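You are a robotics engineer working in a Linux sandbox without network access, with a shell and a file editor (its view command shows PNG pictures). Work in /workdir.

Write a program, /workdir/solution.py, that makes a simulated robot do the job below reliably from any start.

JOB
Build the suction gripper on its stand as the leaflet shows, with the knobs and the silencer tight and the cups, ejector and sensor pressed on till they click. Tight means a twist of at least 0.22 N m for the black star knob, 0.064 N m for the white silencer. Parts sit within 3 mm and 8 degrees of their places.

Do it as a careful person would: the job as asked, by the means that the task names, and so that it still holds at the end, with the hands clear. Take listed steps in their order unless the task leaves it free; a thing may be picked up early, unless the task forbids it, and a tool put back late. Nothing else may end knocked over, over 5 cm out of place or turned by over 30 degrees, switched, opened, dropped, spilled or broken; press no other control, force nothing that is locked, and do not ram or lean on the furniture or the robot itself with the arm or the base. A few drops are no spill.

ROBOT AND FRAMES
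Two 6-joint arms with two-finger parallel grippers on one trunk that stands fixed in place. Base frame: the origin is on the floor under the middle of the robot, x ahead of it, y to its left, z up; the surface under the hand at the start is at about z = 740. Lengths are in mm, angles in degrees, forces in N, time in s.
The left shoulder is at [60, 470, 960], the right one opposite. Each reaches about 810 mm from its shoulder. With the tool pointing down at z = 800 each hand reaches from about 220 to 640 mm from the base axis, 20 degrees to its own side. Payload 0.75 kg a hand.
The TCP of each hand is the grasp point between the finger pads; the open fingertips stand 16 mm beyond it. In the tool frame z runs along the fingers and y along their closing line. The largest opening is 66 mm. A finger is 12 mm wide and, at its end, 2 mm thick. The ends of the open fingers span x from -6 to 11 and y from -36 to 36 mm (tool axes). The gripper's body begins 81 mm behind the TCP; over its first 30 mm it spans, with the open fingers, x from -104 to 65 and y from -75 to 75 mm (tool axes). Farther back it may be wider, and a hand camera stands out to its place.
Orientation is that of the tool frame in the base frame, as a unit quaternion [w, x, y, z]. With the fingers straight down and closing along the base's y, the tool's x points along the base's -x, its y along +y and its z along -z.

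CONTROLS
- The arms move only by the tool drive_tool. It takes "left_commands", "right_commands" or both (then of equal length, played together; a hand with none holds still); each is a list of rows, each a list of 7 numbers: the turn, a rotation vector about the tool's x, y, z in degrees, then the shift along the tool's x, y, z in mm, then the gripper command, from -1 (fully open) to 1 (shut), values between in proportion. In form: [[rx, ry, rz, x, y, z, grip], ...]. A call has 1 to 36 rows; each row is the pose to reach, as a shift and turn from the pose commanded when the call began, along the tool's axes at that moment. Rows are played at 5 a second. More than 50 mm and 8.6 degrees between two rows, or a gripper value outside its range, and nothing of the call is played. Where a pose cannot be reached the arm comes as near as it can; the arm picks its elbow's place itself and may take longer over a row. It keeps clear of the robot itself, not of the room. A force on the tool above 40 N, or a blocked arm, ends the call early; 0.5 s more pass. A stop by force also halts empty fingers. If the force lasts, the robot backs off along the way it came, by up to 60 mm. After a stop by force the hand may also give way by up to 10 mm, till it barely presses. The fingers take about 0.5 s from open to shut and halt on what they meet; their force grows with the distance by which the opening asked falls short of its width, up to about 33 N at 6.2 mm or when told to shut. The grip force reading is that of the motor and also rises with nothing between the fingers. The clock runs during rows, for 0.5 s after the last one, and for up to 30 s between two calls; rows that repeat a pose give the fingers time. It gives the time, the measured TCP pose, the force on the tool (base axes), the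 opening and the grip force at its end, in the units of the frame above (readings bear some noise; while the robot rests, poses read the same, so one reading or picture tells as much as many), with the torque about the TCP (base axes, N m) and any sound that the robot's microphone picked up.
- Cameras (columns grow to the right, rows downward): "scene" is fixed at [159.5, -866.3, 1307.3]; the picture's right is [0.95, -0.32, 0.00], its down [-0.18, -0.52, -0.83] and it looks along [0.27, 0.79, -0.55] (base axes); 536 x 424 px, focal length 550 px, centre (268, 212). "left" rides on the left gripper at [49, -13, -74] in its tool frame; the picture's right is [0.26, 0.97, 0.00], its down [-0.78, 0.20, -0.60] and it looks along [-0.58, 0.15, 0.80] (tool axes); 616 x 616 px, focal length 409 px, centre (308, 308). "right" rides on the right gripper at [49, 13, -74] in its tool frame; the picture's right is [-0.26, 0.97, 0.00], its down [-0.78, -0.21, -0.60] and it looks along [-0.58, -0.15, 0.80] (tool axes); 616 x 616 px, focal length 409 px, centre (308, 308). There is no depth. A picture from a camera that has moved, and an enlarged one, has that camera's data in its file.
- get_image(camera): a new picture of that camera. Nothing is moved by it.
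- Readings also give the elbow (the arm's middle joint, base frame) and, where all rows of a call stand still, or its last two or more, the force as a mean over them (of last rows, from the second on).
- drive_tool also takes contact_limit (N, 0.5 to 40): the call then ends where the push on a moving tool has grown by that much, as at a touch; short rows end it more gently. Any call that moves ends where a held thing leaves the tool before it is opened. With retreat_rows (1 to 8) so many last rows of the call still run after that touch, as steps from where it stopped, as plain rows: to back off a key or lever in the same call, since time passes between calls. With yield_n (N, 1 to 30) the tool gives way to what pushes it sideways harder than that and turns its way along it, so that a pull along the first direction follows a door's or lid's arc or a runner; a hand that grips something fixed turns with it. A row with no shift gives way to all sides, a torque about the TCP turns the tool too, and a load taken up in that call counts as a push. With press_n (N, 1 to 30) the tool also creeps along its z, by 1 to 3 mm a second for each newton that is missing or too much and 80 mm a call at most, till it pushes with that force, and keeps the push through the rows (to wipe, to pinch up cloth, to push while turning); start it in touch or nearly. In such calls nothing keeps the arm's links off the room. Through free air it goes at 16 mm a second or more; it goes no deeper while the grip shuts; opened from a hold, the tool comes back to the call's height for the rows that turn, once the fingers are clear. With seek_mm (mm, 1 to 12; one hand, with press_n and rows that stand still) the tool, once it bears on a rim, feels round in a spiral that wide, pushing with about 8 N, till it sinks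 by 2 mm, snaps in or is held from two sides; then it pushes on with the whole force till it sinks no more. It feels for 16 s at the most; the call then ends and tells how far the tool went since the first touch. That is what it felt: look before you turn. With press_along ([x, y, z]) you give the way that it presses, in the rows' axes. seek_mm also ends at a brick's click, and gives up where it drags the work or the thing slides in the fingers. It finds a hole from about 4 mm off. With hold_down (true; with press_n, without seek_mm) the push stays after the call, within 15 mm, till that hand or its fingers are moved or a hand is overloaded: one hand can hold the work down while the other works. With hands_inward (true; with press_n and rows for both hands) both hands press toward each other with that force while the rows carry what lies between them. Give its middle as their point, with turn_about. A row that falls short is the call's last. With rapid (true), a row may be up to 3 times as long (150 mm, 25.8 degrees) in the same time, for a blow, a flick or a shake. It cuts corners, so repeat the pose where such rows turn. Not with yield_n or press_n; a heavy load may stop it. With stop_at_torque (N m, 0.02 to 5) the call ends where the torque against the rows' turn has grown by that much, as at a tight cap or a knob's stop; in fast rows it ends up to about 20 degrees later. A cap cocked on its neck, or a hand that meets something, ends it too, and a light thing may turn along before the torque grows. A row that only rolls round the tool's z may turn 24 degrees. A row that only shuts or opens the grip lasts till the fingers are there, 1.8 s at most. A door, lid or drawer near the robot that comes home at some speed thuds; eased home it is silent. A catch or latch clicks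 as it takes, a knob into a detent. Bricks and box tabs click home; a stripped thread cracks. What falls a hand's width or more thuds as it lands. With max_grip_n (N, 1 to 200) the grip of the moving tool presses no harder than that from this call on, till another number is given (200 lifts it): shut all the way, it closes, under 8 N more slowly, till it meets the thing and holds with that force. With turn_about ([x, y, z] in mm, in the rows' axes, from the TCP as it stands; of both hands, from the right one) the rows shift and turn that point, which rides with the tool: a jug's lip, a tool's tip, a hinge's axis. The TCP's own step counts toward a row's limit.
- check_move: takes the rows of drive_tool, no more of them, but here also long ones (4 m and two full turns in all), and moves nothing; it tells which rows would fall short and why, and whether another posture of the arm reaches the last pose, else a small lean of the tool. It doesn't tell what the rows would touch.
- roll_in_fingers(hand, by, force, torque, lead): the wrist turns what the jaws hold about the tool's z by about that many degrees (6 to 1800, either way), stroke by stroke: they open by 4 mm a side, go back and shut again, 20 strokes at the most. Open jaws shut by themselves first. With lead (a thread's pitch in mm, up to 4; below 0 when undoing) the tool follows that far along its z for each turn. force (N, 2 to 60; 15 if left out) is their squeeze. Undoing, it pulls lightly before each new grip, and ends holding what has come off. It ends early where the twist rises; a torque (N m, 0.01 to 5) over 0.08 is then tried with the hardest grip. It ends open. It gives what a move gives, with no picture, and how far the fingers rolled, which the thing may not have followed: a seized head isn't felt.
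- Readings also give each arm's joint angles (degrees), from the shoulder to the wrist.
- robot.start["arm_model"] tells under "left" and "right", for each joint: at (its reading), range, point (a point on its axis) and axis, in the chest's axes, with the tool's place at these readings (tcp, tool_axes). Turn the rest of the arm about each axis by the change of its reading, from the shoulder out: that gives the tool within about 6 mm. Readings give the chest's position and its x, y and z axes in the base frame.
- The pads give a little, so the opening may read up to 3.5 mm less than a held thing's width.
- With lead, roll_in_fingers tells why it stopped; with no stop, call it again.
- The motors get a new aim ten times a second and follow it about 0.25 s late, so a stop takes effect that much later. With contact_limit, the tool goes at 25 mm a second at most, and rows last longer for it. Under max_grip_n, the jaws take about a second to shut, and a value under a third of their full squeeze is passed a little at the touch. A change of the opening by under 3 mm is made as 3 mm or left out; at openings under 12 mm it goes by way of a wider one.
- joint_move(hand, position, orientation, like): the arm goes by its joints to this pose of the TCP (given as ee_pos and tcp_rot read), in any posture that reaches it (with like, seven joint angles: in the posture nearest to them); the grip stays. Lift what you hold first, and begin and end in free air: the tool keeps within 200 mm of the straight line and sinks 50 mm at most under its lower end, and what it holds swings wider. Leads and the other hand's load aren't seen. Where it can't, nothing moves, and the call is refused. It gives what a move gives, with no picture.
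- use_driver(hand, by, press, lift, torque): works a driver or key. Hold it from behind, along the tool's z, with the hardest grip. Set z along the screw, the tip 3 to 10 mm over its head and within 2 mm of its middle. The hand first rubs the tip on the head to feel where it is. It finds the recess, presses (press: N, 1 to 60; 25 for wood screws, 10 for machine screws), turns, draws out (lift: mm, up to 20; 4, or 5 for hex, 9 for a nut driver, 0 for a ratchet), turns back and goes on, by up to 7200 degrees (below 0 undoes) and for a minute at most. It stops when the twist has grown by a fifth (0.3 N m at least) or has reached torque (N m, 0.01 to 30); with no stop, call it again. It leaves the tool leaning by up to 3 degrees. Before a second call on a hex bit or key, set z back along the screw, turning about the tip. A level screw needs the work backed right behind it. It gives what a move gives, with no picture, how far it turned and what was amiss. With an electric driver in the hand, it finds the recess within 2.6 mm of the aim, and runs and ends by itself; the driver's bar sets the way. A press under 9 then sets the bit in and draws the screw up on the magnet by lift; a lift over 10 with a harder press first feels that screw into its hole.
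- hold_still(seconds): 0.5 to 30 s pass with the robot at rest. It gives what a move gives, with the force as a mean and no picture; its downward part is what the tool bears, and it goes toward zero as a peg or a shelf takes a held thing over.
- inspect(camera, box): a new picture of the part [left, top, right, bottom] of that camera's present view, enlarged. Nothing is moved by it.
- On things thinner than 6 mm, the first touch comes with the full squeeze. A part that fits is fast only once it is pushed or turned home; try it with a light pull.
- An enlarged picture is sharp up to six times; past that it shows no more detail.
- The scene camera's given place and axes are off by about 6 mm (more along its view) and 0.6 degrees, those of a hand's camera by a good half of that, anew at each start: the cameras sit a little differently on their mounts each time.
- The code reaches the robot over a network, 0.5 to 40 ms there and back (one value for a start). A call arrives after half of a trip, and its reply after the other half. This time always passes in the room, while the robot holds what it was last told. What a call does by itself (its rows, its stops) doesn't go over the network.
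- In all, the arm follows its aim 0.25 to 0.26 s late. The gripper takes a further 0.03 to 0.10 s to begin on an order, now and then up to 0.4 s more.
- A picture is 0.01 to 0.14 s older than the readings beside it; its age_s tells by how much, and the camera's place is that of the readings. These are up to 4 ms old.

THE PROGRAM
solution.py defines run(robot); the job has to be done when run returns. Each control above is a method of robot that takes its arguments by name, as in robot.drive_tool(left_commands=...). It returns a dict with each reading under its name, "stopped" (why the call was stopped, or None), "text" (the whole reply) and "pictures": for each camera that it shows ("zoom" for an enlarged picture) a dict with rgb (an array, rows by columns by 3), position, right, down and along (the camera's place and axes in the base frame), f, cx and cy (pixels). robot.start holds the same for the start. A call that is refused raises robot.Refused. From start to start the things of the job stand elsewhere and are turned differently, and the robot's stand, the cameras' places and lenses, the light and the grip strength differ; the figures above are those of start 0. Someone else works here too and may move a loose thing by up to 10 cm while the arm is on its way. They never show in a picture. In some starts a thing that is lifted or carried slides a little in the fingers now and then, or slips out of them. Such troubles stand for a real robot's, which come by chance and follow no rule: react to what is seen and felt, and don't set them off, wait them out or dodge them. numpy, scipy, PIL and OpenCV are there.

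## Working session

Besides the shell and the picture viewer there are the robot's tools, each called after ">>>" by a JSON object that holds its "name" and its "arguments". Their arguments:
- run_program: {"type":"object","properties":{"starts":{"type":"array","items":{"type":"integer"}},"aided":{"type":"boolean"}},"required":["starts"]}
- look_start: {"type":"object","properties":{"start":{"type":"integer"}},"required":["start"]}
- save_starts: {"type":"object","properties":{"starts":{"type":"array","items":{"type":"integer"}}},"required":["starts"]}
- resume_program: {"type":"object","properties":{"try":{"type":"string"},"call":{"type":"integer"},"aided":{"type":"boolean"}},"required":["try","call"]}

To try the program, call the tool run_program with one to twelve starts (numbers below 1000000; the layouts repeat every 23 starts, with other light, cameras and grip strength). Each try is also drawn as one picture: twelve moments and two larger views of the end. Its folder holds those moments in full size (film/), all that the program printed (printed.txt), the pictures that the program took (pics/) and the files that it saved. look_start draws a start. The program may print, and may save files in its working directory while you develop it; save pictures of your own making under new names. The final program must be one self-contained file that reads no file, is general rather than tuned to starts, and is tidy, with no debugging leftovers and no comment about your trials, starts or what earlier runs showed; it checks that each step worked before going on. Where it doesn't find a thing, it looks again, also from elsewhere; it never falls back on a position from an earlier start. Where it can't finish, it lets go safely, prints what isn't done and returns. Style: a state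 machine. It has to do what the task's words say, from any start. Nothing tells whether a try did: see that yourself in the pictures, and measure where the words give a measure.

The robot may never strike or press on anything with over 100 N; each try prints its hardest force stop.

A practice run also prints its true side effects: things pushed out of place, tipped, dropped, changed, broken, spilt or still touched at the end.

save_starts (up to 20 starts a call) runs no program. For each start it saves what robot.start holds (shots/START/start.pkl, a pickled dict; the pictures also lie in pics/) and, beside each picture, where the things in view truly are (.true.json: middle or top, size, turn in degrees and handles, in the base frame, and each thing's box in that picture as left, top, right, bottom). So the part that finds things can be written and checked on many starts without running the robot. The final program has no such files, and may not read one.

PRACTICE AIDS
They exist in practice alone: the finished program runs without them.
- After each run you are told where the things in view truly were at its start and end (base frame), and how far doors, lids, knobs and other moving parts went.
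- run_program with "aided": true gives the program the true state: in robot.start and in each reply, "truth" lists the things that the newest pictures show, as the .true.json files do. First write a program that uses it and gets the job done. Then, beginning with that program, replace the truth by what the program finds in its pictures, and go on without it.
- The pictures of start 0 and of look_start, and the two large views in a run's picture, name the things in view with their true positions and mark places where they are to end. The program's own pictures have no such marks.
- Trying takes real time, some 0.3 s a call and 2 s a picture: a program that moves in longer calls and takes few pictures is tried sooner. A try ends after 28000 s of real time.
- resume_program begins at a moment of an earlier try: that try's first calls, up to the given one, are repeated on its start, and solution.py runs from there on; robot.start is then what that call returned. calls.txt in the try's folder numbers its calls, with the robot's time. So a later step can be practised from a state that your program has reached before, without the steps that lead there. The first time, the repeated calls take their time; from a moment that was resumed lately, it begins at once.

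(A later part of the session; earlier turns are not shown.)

```bash
cd /workdir && ls runs/064_start109 | head -40; cat dev/x_res109.py; cat dev/mk.sh; tail -c 5000 runs/064_start109/log.txt; grep -n "pop" runs/062_start109/calls.txt | head
```

```text
calls.txt
ck_837_straddle.pkl
ck_837_verify.pkl
ck_841_thumb.pkl
ck_864_recover.pkl
ck_864_thumb.pkl
ck_887_recover.pkl
ck_887_thumb.pkl
film
film.png
log.txt
pics
printed.txt
rec.pkl
solution.py
start.pkl
_st=[None,True]
def SETUP(robot): _st[0]=robot.start
_verify=Job.verify
def _v(self):
    if _st[1]:
        _st[1]=False
        for a in self.arms: a.take(_st[0]);a.sense=np.zeros(6);a.command=a.joints+a.lag(a.joints);a.load=None
        self.active=self.arms[0];self.move.arm=self.arms[0];self.microphone.unsnapped=True;self.to_go=300
        return 'straddle'
    return _verify(self)
Job.verify=_v
def STOP(job,state): return 'silencer' in job.world.fitted or state=='retake' or job.failures>1
#!/bin/bash
# mk.sh [RESUME checkpoint] [extra file]
cd /workdir/dev; cat p[0-9]_*.py h.py > ../solution.py
echo "RESUME='$1'" >> ../solution.py
echo "def STOP(job,state): return False" >> ../solution.py
echo "def SETUP(robot): pass" >> ../solution.py
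[ -n "$2" ] && cat $2 >> ../solution.py
python3 -c "import ast;ast.parse(open('/workdir/solution.py').read())"
[0.08, 0.12, 0.02] w0.0 g25.3  
  846 1229s drive l left_co=3 p[440.2, 4.2, 865.4] F[1.33, -1.62, 5.55] M[0.07, 0.1, 0.0] w0.0 g25.9  
  847 1231s drive l left_co=8 p[437.5, 4.1, 864.6] F[0.65, 0.16, 12.61] M[0.11, -0.04, 0.05] w0.0 g25.6  
  848 1234s drive l left_co=8 p[435.7, 4.6, 863.9] F[-3.32, 7.31, 19.59] M[-0.03, -0.13, -0.06] w0.0 g26.2  
  849 1236s drive l left_co=8 p[433.2, 5.0, 863.7] F[-2.96, 7.51, 25.57] M[-0.03, -0.13, -0.02] w0.0 g25.8  
  850 1238s drive l left_co=8 p[432.5, 5.2, 863.1] F[4.26, -1.01, 34.81] M[0.05, -0.2, 0.01] w0.0 g26.0  
  851 1239s drive l left_co=8 p[430.1, 3.9, 864.9] F[1.1, -1.4, 2.1] M[0.04, 0.07, -0.04] w0.0 g0.0 stopped in row 6 (left hand): the force on the tool passed its limit at 45 N (the readings are from after the stop); the commanded pose is now the measured one 
  852 1240s drive l left_co=3 p[430.8, 3.3, 866.9] F[5.9, -9.6, -0.9] M[0.08, 0.0, 0.02] w0.0 g0.0  
  853 1242s drive l left_co=4 p[429.6, 4.5, 875.2] F[-0.25, 0.08, -5.08] M[-0.04, -0.07, 0.05] w0.0 g0.1  
  854 1243s drive l left_co=2 p[429.9, 3.7, 878.5] F[1.59, -2.99, -3.79] M[-0.08, -0.05, 0.01] w40.0 g0.2  
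  855 1245s drive l left_co=9 p[440.1, 6.6, 846.6] F[2.33, -2.24, 3.02] M[0.06, 0.12, -0.02] w40.0 g0.0  
  856 1248s drive l left_co=9 p[438.7, 4.8, 842.9] F[1.93, -2.35, 2.63] M[0.11, 0.05, -0.04] w40.0 g0.1  
  857 1249s drive l left_co=6 p[438.7, 4.9, 833.7] F[1.73, -2.16, 3.18] M[0.12, 0.1, -0.01] w40.0 g0.1  
  858 1250s drive l left_co=3 p[438.4, 5.4, 830.8] F[-0.34, 1.22, 3.26] M[0.09, 0.07, -0.03] w40.0 g0.0  
  859 1252s drive l left_co=8 p[438.5, 5.6, 830.3] F[-0.5, 3.54, 10.75] M[0.23, -0.16, -0.08] w40.0 g0.2  
  860 1254s drive l left_co=8 p[436.9, 6.0, 829.3] F[0.01, 3.81, 15.8] M[0.22, -0.2, -0.15] w40.0 g0.0  
  861 1257s drive l left_co=8 p[437.6, 6.8, 829.7] F[-0.29, 6.6, 21.37] M[0.31, -0.32, -0.19] w39.8 g0.1  
  862 1259s drive l left_co=8 p[437.1, 6.7, 829.6] F[5.87, -1.11, 30.88] M[0.71, -0.28, -0.13] w39.8 g0.0  
  863 1261s drive l left_co=8 p[436.4, 7.1, 829.8] F[5.74, 0.56, 36.1] M[0.68, -0.49, -0.22] w39.6 g0.0  
  864 1262s drive l left_co=3 p[437.7, 7.7, 831.1] F[2.8, -4.1, -0.4] M[-0.01, -0.03, -0.06] w40.0 g0.3  
      PRINT silencer, thumb: the part does not click
recover silencer @864
thumb silencer @864
  865 1264s drive l left_co=10 p[435.7, 6.8, 878.0] F[-0.86, 0.27, -4.94] M[-0.07, -0.09, 0.06] w40.0 g0.1  
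  866 1268s drive l left_co=2 p[436.7, 6.3, 883.0] F[1.63, -2.23, -3.01] M[0.03, 0.05, 0.0] w0.0 g18.6  
  867 1270s drive l left_co=9 p[439.2, 5.4, 874.4] F[0.23, 0.48, 2.47] M[0.08, 0.13, -0.02] w0.0 g19.0  
  868 1272s drive l left_co=6 p[439.8, 4.7, 865.5] F[1.8, -2.69, 4.78] M[0.09, 0.1, -0.04] w0.0 g19.3  
  869 1273s drive l left_co=3 p[440.2, 4.4, 865.3] F[3.19, -5.2, 7.4] M[0.11, 0.13, 0.0] w0.0 g18.7  
  870 1275s drive l left_co=8 p[438.0, 3.8, 864.5] F[0.83, -0.3, 13.46] M[0.11, -0.07, 0.06] w0.0 g18.8  
  871 1277s drive l left_co=8 p[435.8, 4.6, 863.9] F[3.21, -2.67, 20.51] M[0.2, -0.04, 0.01] w0.0 g18.8  
  872 1279s drive l left_co=8 p[434.3, 5.0, 863.5] F[-1.08, 5.52, 26.21] M[0.04, -0.15, -0.09] w0.0 g19.1  
  873 1281s drive l left_co=8 p[433.0, 5.5, 863.2] F[0.27, 4.98, 35.76] M[0.03, -0.18, -0.02] w0.0 g19.1  
  874 1283s drive l left_co=8 p[431.5, 5.1, 864.5] F[2.6, -2.9, 1.4] M[0.03, 0.08, -0.04] w0.0 g0.0 stopped in row 6 (left hand): the force on the tool passed its limit at 46 N (the readings are from after the stop); the commanded pose is now the measured one 
  875 1284s drive l left_co=3 p[431.4, 4.1, 867.1] F[7.2, -10.4, 0.2] M[0.05, -0.01, 0.09] w0.0 g0.1  
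  876 1285s drive l left_co=4 p[430.4, 5.4, 874.6] F[-0.49, 0.43, -5.25] M[-0.06, -0.04, 0.05] w0.0 g0.1  
  877 1286s drive l left_co=2 p[431.1, 4.1, 879.9] F[5.9, -8.76, -2.66] M[-0.06, -0.12, 0.05] w40.0 g0.0  
  878 1289s drive l left_co=9 p[437.7, 4.8, 846.6] F[1.81, -1.9, 3.29] M[0.07, 0.09, -0.02] w40.0 g0.0  
  879 1291s drive l left_co=10 p[440.4, 5.7, 844.3] F[1.93, -2.16, 3.17] M[0.08, 0.13, -0.01] w40.0 g0.1  
  880 1294s drive l left_co=10 p[439.7, 5.1, 844.7] F[2.23, -1.99, 2.98] M[0.05, 0.09, -0.03] w40.0 g0.0  
  881 1296s drive l left_co=7 p[439.4, 5.2, 830.8] F[2.23, -3.02, 2.95] M[0.11, 0.13, -0.03] w40.0 g0.0  
  882 1298s drive l left_co=8 p[439.7, 5.4, 830.2] F[0.82, 1.44, 10.89] M[0.01, -0.22, -0.2] w40.0 g0.4  
  883 1300s drive l left_co=8 p[438.2, 6.0, 829.5] F[-0.46, 4.82, 15.35] M[0.15, -0.26, -0.19] w39.9 g0.1  
  884 1302s drive l left_co=8 p[439.0, 6.7, 829.9] F[9.75, -9.91, 22.67] M[0.6, -0.17, 0.0] w39.9 g0.0  
  885 1304s drive l left_co=8 p[439.0, 7.2, 830.0] F[3.3, 3.48, 29.16] M[0.47, -0.4, -0.21] w39.4 g0.2  
  886 1306s drive l left_co=8 p[437.9, 7.2, 829.9] F[4.01, 4.04, 33.41] M[0.52, -0.45, -0.33] w39.1 g0.0  
  887 1307s drive l left_co=3 p[440.2, 7.6, 831.5] F[4.8, -6.7, 0.9] M[0.16, 0.11, -0.01] w40.0 g0.0  
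      PRINT silencer, thumb: the part does not click
recover silencer @887
      PRINT thumb 887 6 cpu 2 MB 128
```

```bash
cd /workdir/dev && cat p8_plan.py; grep -n "ejector\|silencer" p1_geom.py p2_vision.py p5_world.py | cut -c1-220
```

```text
# ---------------------------------------------------------------- seats and grasps

class Seat:
    """Where one part belongs, in the frame of the stand or of the part on another seat."""

    def __init__(self, name, kind, base, place, entry):
        self.name, self.kind, self.base, self.place = name, kind, base, place
        self.entry = entry  # how high above the seat the part first meets what it goes onto


def leaflet_steps():
    """The seats in the order of the leaflet; within one step the order is free."""
    ends = {"left": STUD_Y, "right": -STUD_Y}
    steps = [[Seat(f"{end} cross arm", "arm", None, shift(0, y, BEAM), 24) for end, y in ends.items()],
             [Seat(f"{end} star knob", "knob", None, shift(0, y, BEAM + BAR), 11.5) for end, y in ends.items()],
             [Seat("sensor", "sensor", None, shift(0, RING_Y, BEAM), 12),
              Seat("ejector", "ejector", None, shift(0, FRAME_Y, BEAM) @ spin(z=90), 5.5)],
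             [Seat("silencer", "silencer", "ejector", shift(z=26), 9)]]
    height = BAR
    for kind in ("spring", "collar", "cup"):
        steps.append([Seat(f"{pin} {end} {kind}", kind, f"{end} cross arm", shift(x, 0, height), PIN_TOP - height)
                      for end in ends for pin, x in (("first", PIN_X), ("second", -PIN_X))])
        height += HEIGHTS[kind]
    return steps


STEPS = leaflet_steps()
SEATS = {seat.name: seat for seats in STEPS for seat in seats}
SCREWED, PRESSED = ("knob", "silencer"), ("sensor", "ejector", "cup")


class Pinch:
    """A place where the fingers can take a part, by the pose of an upright hand there."""

    def __init__(self, frame, width, depths, cost=0.0, at_seat=0.0, skew=0):
        self.frame, self.width, self.depths = frame, width, depths
        self.cost, self.at_seat = cost, at_seat
        self.skew = skew  # fingers that close this far askew on a lying part turn it square to them


def across(height, x=0.0, yaw=0):
    return tool_down((x, 0, height), yaw)


def end_to_end(kind):
    return Pinch(shift(z=HEIGHTS[kind] / 2) @ spin(x=90) @ across(0), HEIGHTS[kind], (4,), 1, np.inf, 24)


PINCHES = {
    "arm": [Pinch(across(8, x), 26, (4,), abs(x) / 25) for x in (0, 25, -25)]
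    + [Pinch(across(24, PIN_X, yaw), 8, (9,), 2, np.inf) for yaw in (90, -90)],
    "knob": [Pinch(across(20), 34, (9, 5)), Pinch(across(16), 34, (2.5,), 2, np.inf)],
    "sensor": [Pinch(across(31), 18, (9, 4)), Pinch(across(22), 18, (4,), 1, np.inf, 48), end_to_end("sensor")],
    "ejector": [Pinch(across(18), 22, (9,)), Pinch(across(16, yaw=90), 56, (8, 5), 0.5, 1, 12), end_to_end("ejector")],
    "silencer": [Pinch(across(23), 18, (9, 4)), Pinch(across(17), 18, (4,), 1, np.inf, 48), end_to_end("silencer")],
    "spring": [Pinch(across(15), 13, (8, 4, 1.5), skew=12)],
    "collar": [Pinch(across(7), 16, (4.5, 2.5), skew=12)],
    "cup": [Pinch(across(21.5), 30, (9, 4), skew=12)],
}
LEANS = np.array([0, 4, 8, 15, 22, 30, 38, 42, 45, 48, 52, 60, 75, 90, 110, 128, 132, 135, 138, 142, 160, 180])
# The lean of the hand against the part that costs as much at the seat as a third of a regrasp.
SEAT_LEANS = {"arm": 12, "knob": 15, "silencer": 15, "sensor": 15, "ejector": 15, "cup": 15, "spring": 20, "collar": 20}
RETAKE = 4.0  # cost of letting go of a part that is started on its thread, to turn it with a less leaning hand
REGRASP = 3.0  # cost of putting a part down and taking it anew
RISE = 28.0  # the open fingers wait this high above a pinch
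OPEN_TABLE = 215.0  # from this far ahead of the robot on, a hand can come straight down
HOVER = 16.0  # a part waits this high above what it goes onto
LANDMARKS = [(x, y, BEAM) for x in (-PIN_X, -24, 24, PIN_X) for y in np.linspace(-150, 150, 9)]
HAND_HULL = hand_points(40)[ConvexHull(hand_points(40)).vertices]


def upward(place):
    """The way of a hand that leaves a place, for each mm of height: straight up, but aslant from under the robot's bench."""
    return EZ + EX * np.clip((OPEN_TABLE - place[0, 3]) / RISE, 0, 1.2)


class Grasp:
    """One way to hold a part: the tool's poses in the part's frame that the part's symmetry makes alike."""

    def __init__(self, kind, pinch, lean, depth):
        self.width, self.skew = pinch.width, pinch.skew
        self.lean, self.least = lean, 12.0 if kind == "cup" else self.width - 5.5  # a smaller opening shows empty fingers
        self.pad = np.array([0.0 if kind in SCREWED and abs(lean) < 10 else 2.5, 0, TIP[2] - depth])
        tool = pinch.frame @ spin(y=lean) @ shift(*-self.pad)
        self.tools = np.array([spin(z=angle) @ tool for angle in range(0, 360, PERIODS.get(kind, 15))])
        self.rise = RISE + 26 * (self.width < 10)  # a pin stands far up between the fingers
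        self.cost = pinch.cost + 0.15 * (pinch.depths[0] - depth)
        self.turn_cost = (lean / 3) ** 2 if kind in SCREWED else 0.0
        steep = abs(lean) <= (22 if kind in SCREWED else 46)
        self.seat_cost = pinch.at_seat + (lean / SEAT_LEANS[kind]) ** 2 + min(self.turn_cost, RETAKE) if steep else np.inf


GRASPS = {kind: [Grasp(kind, pinch, lean, depth) for pinch in pinches for depth in pinch.depths
                 for lean in np.unique(np.r_[LEANS, -LEANS[:-1]])] for kind, pinches in PINCHES.items()}


class Move:
    """One pick and place: an arm, a grasp, the tool's poses in the part's frame at both ends, and the goal."""

    def __init__(self, arm, grasp, pick, put, openings, goal, seated, cost):
        self.arm, self.grasp, self.pick, self.put = arm, grasp, pick, put
        self.openings, self.goal, self.seated, self.cost = openings, goal, seated, cost


class Planner:
    """Finds the cheapest series of moves that takes a part to its goal, by way of free spots on the table if need be."""

    def __init__(self, world, arms, part, obstacles, unrest=0.0):
        self.world, self.arms, self.obstacles = world, arms, obstacles
        bottom = apply(part.place, SKINS[part.kind])[:, 2].min()
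        floor = next((level for level in (TABLE, TABLE + PLATE) if abs(level - bottom) < 5.5), bottom)
        self.part = part = Part(part.kind, shift(z=floor - bottom) @ part.place)
        self.upright = part.place[2, 2] > 0.9
        self.grasps = [grasp for grasp in GRASPS[part.kind] if abs(grasp.lean) <= 52 or not self.upright]
        self.holds = np.array([grasp.tools for grasp in self.grasps])
        self.unrest = unrest  # after failures, chance costs bring other grasps into play
        self.skews = [0] if self.upright else list(range(-48, 49, 12))
        self.sources = [shift(*part.middle) @ spin(z=skew) @ shift(*-part.middle) @ part.place for skew in self.skews]
        if part.kind in REVERSIBLE and not self.upright:
            self.sources += [place @ shift(z=HEIGHTS[part.kind]) @ spin(y=180) for place in self.sources]
            self.skews *= 2
        askew = [[abs(skew) / 8 if abs(skew) <= grasp.skew else np.inf for grasp in self.grasps] for skew in self.skews]
        self.picks = self.price(self.sources, RISE * upward(part.place)) + np.float32(askew)[..., None]

    def spots(self):
        """Poses in which the part can be put down on the bare table."""
        kind, places = self.part.kind, []
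        radius = norm(SKINS[kind] - (0, 0, HEIGHTS[kind] / 2), axis=1).max() + 14
        table = cv2.morphologyEx(np.uint8(self.world.table), cv2.MORPH_CLOSE, np.ones((5, 5)))
        roomy = cv2.distanceTransform(np.pad(table, 1), cv2.DIST_L2, 3)[1:-1, 1:-1] * CELL > min(radius, 60) + 15
        for centre in CELLS[::4, ::5][roomy[::4, ::5]]:
            if centre[0] < OPEN_TABLE or min(norm((centre - arm.chain.shoulder)[:2]) for arm in self.arms) > 600:
                continue
            for rest in RESTS[kind][:1 if self.upright else 2]:
                period = PERIODS.get(kind, 1) if rest[2, 2] > 0.9 else 360
                for yaw in range(0, period, 30):
                    place = shift(*centre) @ spin(z=yaw) @ rest
                    if self.obstacles.clearance(apply(place, SKINS[kind][::3]), 16.0) >= 16:
                        places.append(place)
        return places

    def price(self, places, rise=RISE * EZ):
        """Costs by arm, place, grasp and tool pose, as far as reach and the table decide them."""
        holds = self.holds
        if len(places) > 60:
            return np.concatenate([self.price(places[start:start + 60], rise) for start in range(0, len(places), 60)], axis=1)
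        places = np.reshape(places, (-1, 4, 4))
        costs = np.full((len(self.arms), len(places), *holds.shape[:2]), np.inf, np.float32)
        level, down = (np.einsum("pi,gvi->pgv", places[:, 2, :3], holds[..., :3, axis]) for axis in (1, 2))
        index = np.nonzero((abs(level) < 0.2) & (down < -0.55))
        tools = places[index[0]] @ holds[index[1:]]
        lowest = (tools[:, 2, :3] @ HAND_HULL.T).min(1) + tools[:, 2, 3]
        common = np.where(lowest > TABLE + 1.4, 1.5 * (1 + down[index]) + 30 * level[index] ** 2, np.inf)
        common += np.array([grasp.cost / 2 for grasp in self.grasps])[index[1]]
        for arm, row in zip(self.arms, costs):
            raised = shift(*rise) @ tools
            stretch = np.maximum(arm.stretch(tools), arm.stretch(raised))
            near = (stretch < REACH) & np.isfinite(common)
            joints, above, stretch = arm.solve(tools[near]), arm.solve(raised[near]), stretch[near]
            cost = common[near] + 0.6 * (np.maximum(stretch - 520, 0) / 76) ** 2 + (np.maximum(stretch - 578, 0) / 12) ** 2
            cost += 0.4 * (joints[:, 5] / 180) ** 2 + 0.3 * (joints[:, 3] / 60) ** 2 + np.maximum(25 - joints[:, 4], 0) / 20
            row[tuple(each[near] for each in index)] = np.nan_to_num(cost + 0 * above[:, 0], nan=np.inf, posinf=np.inf)
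        return costs

    def squeeze(self, tool, grasp, seated, skew):
        """The best opening of the fingers round the part, and what the nearness of other things costs there."""
        tool, gaps, enough = (shift(z=3) @ tool, (4,), 2.0) if seated else (tool, (7, 3.5), 6.0)
        options = []
        for gap in gaps:
            opening = min(OPEN, grasp.width + 2 * gap + abs(skew) * (0.3 + abs(skew) / 400))
            fingers = np.vstack([hand_points(width)[:-len(PALM)] for width in (opening, grasp.width)])
            free = min(self.obstacles.clearance(apply(tool, fingers), enough),
                       self.obstacles.clearance(apply(tool, PALM), 12.0) - 6)
            options.append((3 * (1 - free / enough) ** 2 + 0.15 * (gaps[0] - gap) if free > 0.5 else np.inf, opening))
            if free >= enough:
                break
        return min(options)

    def solve(self, goals, puts, seated):
        """The first move of the cheapest series that ends on the first goal if that is a seat, or else on any goal."""
        places, first, openings = self.sources + goals, len(self.sources), {}
        costs = np.concatenate([self.picks, puts], axis=1)
        chance = np.random.default_rng(int(100 * self.unrest))
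        for shape in (costs[:, :1].shape, (len(places), 1, 1)):
            costs += self.unrest * chance.random(shape, np.float32)
        best = costs.min(-1)
        for _ in range(1500):
            to_go = np.full(len(places), np.inf, np.float32)
            to_go[first:first + 1 if seated else None] = 0
            for _ in range(4 if seated and len(goals) > 1 else 1):
                finish = (best[:, first:] + to_go[first:, None]).min(1)
                to_go = np.minimum(to_go, REGRASP + (best + finish[:, None]).min((0, 2)))
            place, series = int(to_go[:first].argmin()), []
            total = to_go[place] - REGRASP
            if not np.isfinite(total):
                return None
            while to_go[place] > 0 and len(series) < 8:
                arm, grasp = np.unravel_index((best[:, place] + finish).argmin(), finish.shape)
                goal = first + int((best[arm, first:, grasp] + to_go[first:]).argmin())
                series += [(arm, each, grasp, int(costs[arm, each, grasp].argmin())) for each in (place, goal)]
                place = goal
            # Clearances take time, so they are checked only for the poses that come into question.
            unchecked = [key for key in dict.fromkeys(series) if key not in openings]
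            if not unchecked:
                (arm, source, grasp, pick), (_, goal, _, put) = series[:2]
                hold = self.holds[grasp, pick]
                return Move(self.arms[arm], self.grasps[grasp], inv(self.part.place) @ places[source] @ hold, hold,
                            [openings[key] for key in series[:2]], places[goal] @ self.holds[grasp, put] @ inv(hold),
                            seated and goal == first, total)
            for key in unchecked:
                extra, openings[key] = self.squeeze(places[key[1]] @ self.holds[key[2:]], self.grasps[key[2]],
                                                    seated and key[1] == first, self.skews[key[1]] if key[1] < first else 0)
                costs[key] += extra
                best[key[:3]] = costs[key[:3]].min()
        return None

    def can_pick(self):
        """Whether the fingers can get at the part with some room to spare."""
        keys = sorted(map(tuple, np.argwhere(np.isfinite(self.picks))), key=self.picks.__getitem__)
        options = (self.squeeze(self.sources[place] @ self.holds[grasp, hold], self.grasps[grasp], False, self.skews[place])
                   for _, place, grasp, hold in keys)
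        return any(cost < 1.5 for cost, _ in options)

    def blindness(self, place):
        """Costs of the tool poses round a place from which a hand's camera sees little of the stand."""
        cameras = np.array([place @ self.holds @ arm.mount for arm in self.arms])
        marks = (apply(self.world.stand, LANDMARKS) - cameras[..., None, :3, 3]) @ cameras[..., :3, :3]
        return np.maximum(1 - 4 * (abs(marks[..., :2]).max(-1) < 0.7 * marks[..., 2]).mean(-1), 0)[:, None]

    def to_seat(self, seat, direct=False):
        place = self.world.seat_pose(seat)
        puts = self.price([place], (seat.entry + HOVER) * EZ) + np.float32(self.blindness(shift(z=seat.entry) @ place))
        puts += np.array([grasp.seat_cost for grasp in self.grasps])[:, None]
        move = self.solve([place], puts, True)
        if not direct and (move is None or move.cost > REGRASP + 1):
            spots = self.spots()
            move = self.solve([place] + spots, np.concatenate([puts, self.price(spots)], axis=1), True) or move
        return move

    def to_turn(self):
        """The best hold for turning the part where it is."""
        costs = np.float32([grasp.seat_cost + grasp.turn_cost for grasp in self.grasps])
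        return self.solve([self.part.place], self.picks + costs[:, None], True)

    def aside(self):
        """A move to an open spot, far from the stand and from the other parts."""
        others = [part.middle for part in self.world.loose]
        spots = [spot for spot in self.spots() if self.world.off_plate(spot[:3, 3]) > 100]
        crowding = [max(0, 2 - norm(others - spot[:3, 3], axis=1).min() / 70) for spot in spots]
        return self.solve(spots, self.price(spots) + np.float32(crowding)[:, None, None], False) if spots else None
p1_geom.py:221:    "ejector": [chamfered("grey", 28, 11, 26, 0.8), round_solid("brass", [(3.7, 26), (3.7, 33.9), (2.5, 35)])]
p1_geom.py:223:    "silencer": [rod("black", 9, 0, 9.7), round_solid("white", [(8.9, 9.7), (8.9, 32.6), (7.5, 34)])],
p1_geom.py:230:# and the hand's shadow turns the silencer grey.
p1_geom.py:233:             silencer=[SHAPES["silencer"][0], Solid("steel", SHAPES["silencer"][1].corners)])
p1_geom.py:236:PERIODS = {"arm": 180, "ejector": 180}  # the other parts fit their seats however they are turned
p1_geom.py:238:REVERSAL = shift(z=26) @ spin(y=180)  # turns the ejector's body over into its own place
p1_geom.py:263:TILTS = {"arm": [(101, 0, 0)], "knob": [(90, 0, 0), (59, 0, 0), (180, 0, 0)], "ejector": [(90, 0, 0), (0, 90, 0)],
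p2_vision.py:226:    """Whether the colours of an ejector's ports show on the opposite side of its grey body."""
p2_vision.py:228:        pixels = np.argwhere(view.hidden([(SHAPES["ejector"][1:], place)], 0))
p2_vision.py:229:        rows, columns = pixels[np.isin(view.cast([(SHAPES["ejector"], place), *others], pixels[:, ::-1]), (1, 2, 3))].T
```

```bash
cd /workdir && head -c 2500 runs/064_start109/log.txt; echo ....; sed -n 1,3p runs/062_start109/calls.txt | cut -c1-300; grep -n "pop\|click\|snap" runs/062_start109/calls.txt | cut -c1-200 | head -20; ls runs/063_start109 runs/064_start109/pics runs/064_start109/film; sed -n 195,270p dev/p1_geom.py
```

```text
verify silencer @837
straddle silencer @837
  838 1215s drive l left_co=6 p[439.8, 3.8, 885.9] F[-8.45, 14.06, -0.9] M[-0.1, 0.01, -0.05] w40.4 g0.1  
  839 pic l
      stand sup 0.51 n 171 err 0.51 sd [0.23, 0.17, 0.05, 0.22, 0.15, 0.5]
      drift [-0.1  0.   0.3  1.4  0.2  0.5]
      base sup 0.98 n 47 err 0.37 sd [0.3, 0.3, 0.33, 0.16, 0.13, 0.37]
      base [-0.   0.   0.4 -0.3  1.   0. ]
  840 1217s drive l left_co=9 p[437.1, 2.8, 871.4] F[2.13, -2.58, 3.57] M[0.09, 0.13, -0.01] w40.4 g0.0  
  841 1220s drive l left_co=10 p[439.4, 4.8, 872.6] F[2.02, -1.77, 3.6] M[0.1, 0.11, -0.06] w40.4 g0.1  
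thumb silencer @841
  842 1221s drive l left_co=4 p[438.0, 4.2, 879.9] F[-0.42, 0.54, -5.24] M[-0.08, -0.09, 0.03] w40.4 g0.1  
  843 1224s drive l left_co=2 p[439.0, 1.1, 886.6] F[0.62, -0.98, -3.2] M[0.07, 0.0, 0.09] w0.0 g25.5  
  844 1226s drive l left_co=8 p[439.2, 5.1, 873.1] F[3.01, -3.59, 2.98] M[0.05, 0.08, -0.02] w0.0 g26.2  
  845 1228s drive l left_co=6 p[439.8, 4.5, 865.5] F[1.76, -2.53, 4.36] M[0.08, 0.12, 0.02] w0.0 g25.3  
  846 1229s drive l left_co=3 p[440.2, 4.2, 865.4] F[1.33, -1.62, 5.55] M[0.07, 0.1, 0.0] w0.0 g25.9  
  847 1231s drive l left_co=8 p[437.5, 4.1, 864.6] F[0.65, 0.16, 12.61] M[0.11, -0.04, 0.05] w0.0 g25.6  
  848 1234s drive l left_co=8 p[435.7, 4.6, 863.9] F[-3.32, 7.31, 19.59] M[-0.03, -0.13, -0.06] w0.0 g26.2  
  849 1236s drive l left_co=8 p[433.2, 5.0, 863.7] F[-2.96, 7.51, 25.57] M[-0.03, -0.13, -0.02] w0.0 g25.8  
  850 1238s drive l left_co=8 p[432.5, 5.2, 863.1] F[4.26, -1.01, 34.81] M[0.05, -0.2, 0.01] w0.0 g26.0  
  851 1239s drive l left_co=8 p[430.1, 3.9, 864.9] F[1.1, -1.4, 2.1] M[0.04, 0.07, -0.04] w0.0 g0.0 stopped in row 6 (left hand): the force on the tool passed its limit at 45 N (the readings are from after the stop); the commanded pose is now the measured one 
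  852 1240s drive l left_co=3 p[430.8, 3.3, 866.9] F[5.9, -9.6, -0.9] M[0.08, 0.0, 0.02] w0.0 g0.0  
  853 1242s drive l left_co=4 p[429.6, 4.5, 875.2] F[-0.25, 0.08, -5.08] M[-0.04, -0.07, 0.05] w0.0 g0.1  
  854 1243s drive l left_co=2 p[429.9, 3.7, 878.5] F[1.59, -2.99, -3.79] M[-0.08, -0.05, 0.01] w40.0 g0.2  
  855 1245s drive l left_co=9 p[440.1, 6.6, 846.6] F[2.33, -2.24, 3.02] M[0.06, 0.12, -0.02] w40.0 g0.0  
  856 1248s drive l left_co=9 p[438.7, 4.8, 842.9] F[1.93, -2.35, 2.63] M[0.11, 0.05, -0.04] w40.0 g0.1  
  857 1249s drive l left_co=6 p[438.7, 4.9, 833.7] F[1.73, -2.16, 3.18] M[0.12, 0.1, -0.01] w40.0 g0.1  
  858 1250s drive l le....
1 3.4 s drive_tool
2 8.7 s drive_tool
3 14.5 s drive_tool
runs/063_start109:
calls.txt
ck_102_align.pkl
ck_106_insert.pkl
ck_111_align.pkl
ck_115_insert.pkl
ck_119_release.pkl
ck_122_verify.pkl
ck_123_approach.pkl
ck_123_choose.pkl
ck_126_grasp.pkl
ck_133_align.pkl
ck_136_set_down.pkl
ck_140_release.pkl
ck_143_check_spot.pkl
ck_144_approach.pkl
ck_146_grasp.pkl
ck_152_align.pkl
ck_158_insert.pkl
ck_164_release.pkl
ck_167_verify.pkl
ck_168_approach.pkl
ck_168_choose.pkl
ck_170_grasp.pkl
ck_179_align.pkl
ck_183_insert.pkl
ck_185_screw.pkl
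ck_281_release.pkl
ck_284_verify.pkl
ck_285_approach.pkl
ck_285_choose.pkl
ck_289_grasp.pkl
ck_299_align.pkl
ck_305_insert.pkl
ck_307_screw.pkl
ck_44_approach.pkl
ck_44_choose.pkl
ck_474_release.pkl
ck_477_verify.pkl
ck_478_approach.pkl
ck_478_choose.pkl
ck_47_grasp.pkl
ck_481_grasp.pkl
ck_488_align.pkl
ck_491_set_down.pkl
ck_494_release.pkl
ck_497_check_spot.pkl
ck_498_approach.pkl
ck_501_grasp.pkl
ck_509_align.pkl
ck_514_insert.pkl
ck_518_press.pkl
ck_521_release.pkl
ck_524_verify.pkl
ck_525_approach.pkl
ck_525_choose.pkl
ck_529_grasp.pkl
ck_538_align.pkl
ck_541_set_down.pkl
ck_544_release.pkl
ck_547_check_spot.pkl
ck_548_approach.pkl
ck_551_grasp.pkl
ck_559_align.pkl
ck_55_align.pkl
ck_566_insert.pkl
ck_571_align.pkl
ck_580_insert.pkl
ck_584_press.pkl
ck_588_release.pkl
ck_58_set_down.pkl
ck_591_verify.pkl
ck_592_approach.pkl
ck_592_choose.pkl
ck_595_grasp.pkl
ck_604_align.pkl
ck_607_set_down.pkl
ck_610_release.pkl
ck_613_check_spot.pkl
ck_614_approach.pkl
ck_616_grasp.pkl
ck_623_align.pkl
ck_626_set_down.pkl
ck_629_release.pkl
ck_62_release.pkl
ck_632_check_spot.pkl
ck_633_approach.pkl
ck_635_grasp.pkl
ck_641_align.pkl
ck_646_insert.pkl
ck_648_screw.pkl
ck_650_release.pkl
ck_653_verify.pkl
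ck_654_retake.pkl
ck_659_screw.pkl
ck_65_check_spot.pkl
ck_66_recover.pkl
ck_68_look_round.pkl
ck_72_approach.pkl
ck_72_choose.pkl
ck_74_grasp.pkl
ck_834_release.pkl
ck_837_verify.pkl
ck_838_choose.pkl
ck_83_align.pkl
ck_86_set_down.pkl
ck_89_release.pkl
ck_92_check_spot.pkl
ck_93_approach.pkl
ck_93_choose.pkl
ck_95_grasp.pkl
film
film.png
log.txt
pics
printed.txt
rec.pkl
solution.py
start.pkl

runs/064_start109/film:
00_0s.png
01_37s.png
02_77s.png
03_142s.png
04_210s.png
05_296s.png
06_459s.png
07_635s.png
08_833s.png
09_985s.png
10_1154s.png
11_1307s.png

runs/064_start109/pics:
686_left.json
686_left.png

def lobe(middle):
    """A sixth of a star knob's head."""
    rim = [(turn((0, 0, middle + angle))[:2, 0], 16.45 + 1.4 * np.cos(np.radians(6 * angle)))
           for angle in (-30, -13, -6, 0, 6, 13, 30)]
    corners = [(*way * (radius - less), z) for way, radius in rim for less, z in ((0.8, 14), (0, 14.7), (0, 23.7), (2.6, 26))]
    return Solid("black", corners + [(0, 0, 14), (0, 0, 26)])


CRADLE, ON_BEAM = cradle_solids(), beam_solids()  # the beam has a little play in its cradle
STAND = CRADLE + ON_BEAM
# Two parts of itself that the robot keeps its hands from: how far they extend from a shoulder, their bottom and their top.
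BENCH, FOOT = (96.0, -177.0, -140.0), (82.0, -140.0, -48.0)
# The bench as it shows in pictures, from midway between the shoulders.
ARM_BENCH = [box("unknown", (-100, 102), (-610, 610), (-220, -100)), box("unknown", (-100, 122), (-610, 610), (-177, -140))]
SHEET = np.array([424.0, 300.0, 27.0])  # the leaflet's width and height, and how far it leans back
SHEET_RISE = SHEET[1] * np.array([np.sin(np.radians(SHEET[2])), 0, np.cos(np.radians(SHEET[2]))])
LEAFLET = [Solid("white", [corner + (0, side * SHEET[0] / 2, 0) for side in (1, -1)
                           for corner in (np.zeros(3), SHEET_RISE, SHEET_RISE * (1, 1, 0))])]

# Each part stands on the origin of its frame with z up, as it sits in the finished gripper.
SHAPES = {
    "arm": [box("red", (-84.9, 84.9), (-12.85, 12.85), (0, BAR))]
    + [round_solid("steel", [(3.95, BAR), (3.95, PIN_TOP - 1.3), (2.6, PIN_TOP)], (x, 0), 16) for x in (PIN_X, -PIN_X)],
    "knob": [rod("black", 9, 0, 14)] + [lobe(angle) for angle in range(0, 360, 60)],
    "sensor": [round_solid("steel", [(8, 0), (9, 1), (9, 36)]), round_solid("yellow", [(8.4, 36), (8.4, 43.3), (7.7, 44)])],
    "ejector": [chamfered("grey", 28, 11, 26, 0.8), round_solid("brass", [(3.7, 26), (3.7, 33.9), (2.5, 35)])]
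    + [rod("navy", 5.5, 26, 29, (x, 0), 16) for x in (20, -20)],
    "silencer": [rod("black", 9, 0, 9.7), round_solid("white", [(8.9, 9.7), (8.9, 32.6), (7.5, 34)])],
    "spring": [rod("green", 6.5, 0, 22)],
    "collar": [rod("brass", 8, 0, 12)] + [rod("unknown", 4.6, z - 0.05, z + 0.05, sides=12) for z in (0, 12)],
    "cup": [rod("blue", 8.9, 0, 12.4)] + [round_solid("blue", [(9, z - 3), (13.45, z), (9, z + 3)]) for z in (15.4, 21.5)]
    + [round_solid("blue", [(9, 23.5), (14.9, 28.5), (14.9, 29)])],
}
# From close above, a cross arm's sides mirror their surroundings, a spring's coil does not fill its outline,
# and the hand's shadow turns the silencer grey.
CLOSE = dict(SHAPES, arm=[box("red", (-84.9, 84.9), (-12.85, 12.85), (BAR - 0.1, BAR))] + SHAPES["arm"][1:],
             spring=[rod("green", 6.25, 0.6, 21.8)],
             silencer=[SHAPES["silencer"][0], Solid("steel", SHAPES["silencer"][1].corners)])
HEIGHTS = {kind: max(solid.corners[:, 2].max() for solid in solids) for kind, solids in SHAPES.items()}
SKINS = {kind: surface(solids, 4.0) for kind, solids in SHAPES.items()}
PERIODS = {"arm": 180, "ejector": 180}  # the other parts fit their seats however they are turned
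REVERSIBLE = ("spring", "collar")
REVERSAL = shift(z=26) @ spin(y=180)  # turns the ejector's body over into its own place


def squashed(kind, width, direction):
    """The solids of a part between fingers that close along a direction in the part; a cup gives under them."""
    if kind != "cup" or width > 21:
        return CLOSE[kind]
    warp = np.eye(3) - (28 - width) / 32 * np.outer(direction, direction)
    return [Solid(solid.material, solid.corners @ warp) for solid in SHAPES[kind]]


def nearest_twin(kind, place, like):
    """Of the poses that a part's symmetry makes alike, the one that is turned most nearly like another."""
    relative = inv(place) @ like
    yaw = heading((relative[0, 0] + relative[1, 1], relative[1, 0] - relative[0, 1]))
    return place @ spin(z=yaw - wrap(yaw, PERIODS[kind]) if kind in PERIODS else yaw)


def resting(kind, tilt=(0, 0, 0)):
    """Pose of a part that rests on a level surface, with its middle above the origin."""
    place = spin(*tilt) @ shift(z=-HEIGHTS[kind] / 2)
    return shift(z=-min(apply(place, solid.corners)[:, 2].min() for solid in SHAPES[kind])) @ place


# The ways in which a part can rest besides standing upright.
TILTS = {"arm": [(101, 0, 0)], "knob": [(90, 0, 0), (59, 0, 0), (180, 0, 0)], "ejector": [(90, 0, 0), (0, 90, 0)],
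         "cup": [(0, 80, 0), (0, 180, 0)]}
RESTS = {kind: [resting(kind, tilt) for tilt in [(0, 0, 0)] + TILTS.get(kind, [(0, 90, 0)])] for kind in SHAPES}
```

```bash
cd /workdir && grep -l "straddle" runs/*/log.txt runs/*/printed.txt 2>/dev/null; cat dev/h.py; cat runs/062_start109/printed.txt
```

```text
runs/044_start1/log.txt
runs/045_start16/log.txt
runs/045_start17/log.txt
runs/045_start24/log.txt
runs/046_start19/log.txt
runs/048_start39/log.txt
runs/050_start21/log.txt
runs/051_start21/log.txt
runs/051_start26/log.txt
runs/051_start62/log.txt
runs/054_start91/log.txt
runs/054_start92/log.txt
runs/054_start93/log.txt
runs/054_start94/log.txt
runs/064_start109/log.txt


# ================= dev harness
import resource,builtins,pickle,time,io,os,sys,traceback
np.set_printoptions(precision=1,suppress=True,linewidth=170)
_L=[None];_N=[0];_NOTES=[];_LAST={}
def say(*a):
    s=' '.join(f'{x:.2f}' if isinstance(x,float) else str(x) for x in a)
    if _L[0]: _L[0].write('      '+s+'\n');_L[0].flush()
    else: print('      '+s)
def print(*a):
    builtins.print(*a)
    if _L[0]: say('PRINT',*a)
def note(tag,view,fit):
    say(tag,'sup',fit.support,'n',fit.count,'err',fit.error,'sd',fit.spread.round(2).tolist())
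    if hasattr(fit,'marks'):
        _NOTES.append((_N[0],tag,view.project(apply(fit.place,fit.marks[0])).astype('f4'),fit.marks[3]))
class _P(pickle.Pickler):
    def persistent_id(s,o):
        if isinstance(o,type) and globals().get(o.__name__) is o: return o.__name__
        if isinstance(o,_R): return '@robot'
class _U(pickle.Unpickler):
    def persistent_load(s,i): return s.robot if i=='@robot' else globals()[i]
class _R:
    def __init__(s,robot): s.r=robot;s.start=robot.start;s.Refused=robot.Refused;s.rec=[];s.job=None
    def __getattr__(s,k):
        f=getattr(s.r,k)
        def call(**kw):
            r=f(**kw);_N[0]+=1;_LAST['r']=r
            if r.get('truth'): _LAST['truth']=r['truth']
            s.rec.append((_N[0],k,{a:({c:{x:y for x,y in p.items() if x!='rgb'} for c,p in b.items()} if a=='pictures' else b) for a,b in r.items()}))
            side=kw.get('hand') or kw.get('camera') or ('left' if 'left_commands' in kw else 'right')
            o={a:(len(b) if a.endswith('commands') else b) for a,b in kw.items() if a not in('hand','camera','press_along','rapid','stop_at_torque')}
            ex=[l for l in r['text'].split('\n') if l.strip() and not l.startswith(('left_','right_','clock','chest','left joints allow','right joints allow','stops so far','stopped in'))] if k!='get_image' else []
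            if _L[0] and 'clock' not in r: _L[0].write(f'  {_N[0]} pic {side[0]}\n')
            elif _L[0]:
                _L[0].write(f"  {_N[0]} {r['clock']:.0f}s {k[:5]} {side[0]} {' '.join(f'{a[:7]}={b}' for a,b in o.items())} p{r[side+'_ee_pos']} F{r.get(side+'_mean force',r[side+'_wrist_force'])} M{r[side+'_moment']} w{r[side+'_grip_width']} g{r[side+'_finger_force']} {r['stopped'] or ''} {' | '.join(ex)}\n");_L[0].flush()
            return r
        return call
def _save(job,state):
    sights,job.world.sights=job.world.sights,[];reps=[a.reply for a in job.arms]
    for a in job.arms: a.reply={k:v for k,v in a.reply.items() if k!='pictures'}
    with open(f'ck_{_N[0]}_{state}.pkl','wb') as f: _P(f).dump((job,state,_N[0]))
    job.world.sights=sights
def _load(path,robot):
    u=_U(open(path,'rb'));u.robot=robot;job,state,_N[0]=u.load();job.troubles=(Setback,robot.Refused,ValueError,IndexError)
    if not hasattr(job,'microphone'):
        job.microphone=Microphone();job.microphone.unsnapped=any(getattr(a,'unsnapped',False) for a in job.arms)
        for a in job.arms: a.microphone=job.microphone
    return job,state
def run(robot):
    R=_R(robot);_L[0]=open('log.txt','w')
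    SETUP(robot)
    if RESUME and robot.start['clock']>0:
        job,state=_load(RESUME,R)
        for k,v in dict(searches=0,failed_state=None,misses=[],to_go=None).items(): setattr(job,k,getattr(job,k,v))
        R.start=pickle.load(open(os.path.dirname(RESUME)+'/start.pkl','rb'))
    else: job,state=Job(R),'locate_stand'
    pickle.dump(R.start,open('start.pkl','wb'))
    try:
        while state not in('done','stop','give_up') and not STOP(job,state):
            _L[0].write(f"{state} {job.seat.name if job.seat else ''} @{_N[0]}\n")
            if state not in('locate_stand','calibrate','survey'): _save(job,state)
            if state=='grasp': m=job.move;say('move',m.arm.side,'lean',m.grasp.lean,'w',m.grasp.width,m.openings,'pad',m.grasp.pad,'cost',float(m.cost),'seated',m.seated,'at',job.part.middle)
            state=job.step(state)
        _save(job,state)
    except Exception: print(traceback.format_exc()[-900:])
    finally: pickle.dump((R.rec,_NOTES),open('rec.pkl','wb'))
    print(state,_N[0],len(job.world.fitted),'cpu',round(time.process_time()),'MB',resource.getrusage(0).ru_maxrss//1024)
silencer, thumb: the part does not click
silencer, thumb: the part does not click
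silencer, thumb: the part does not click
silencer, thumb: the part does not click
No part was found for the silencer.
Not done: silencer, first left spring, second left spring, first right spring, second right spring, first left collar, second left collar, first right collar, second right collar, first left cup, second left cup, first right cup, second right cup.
```

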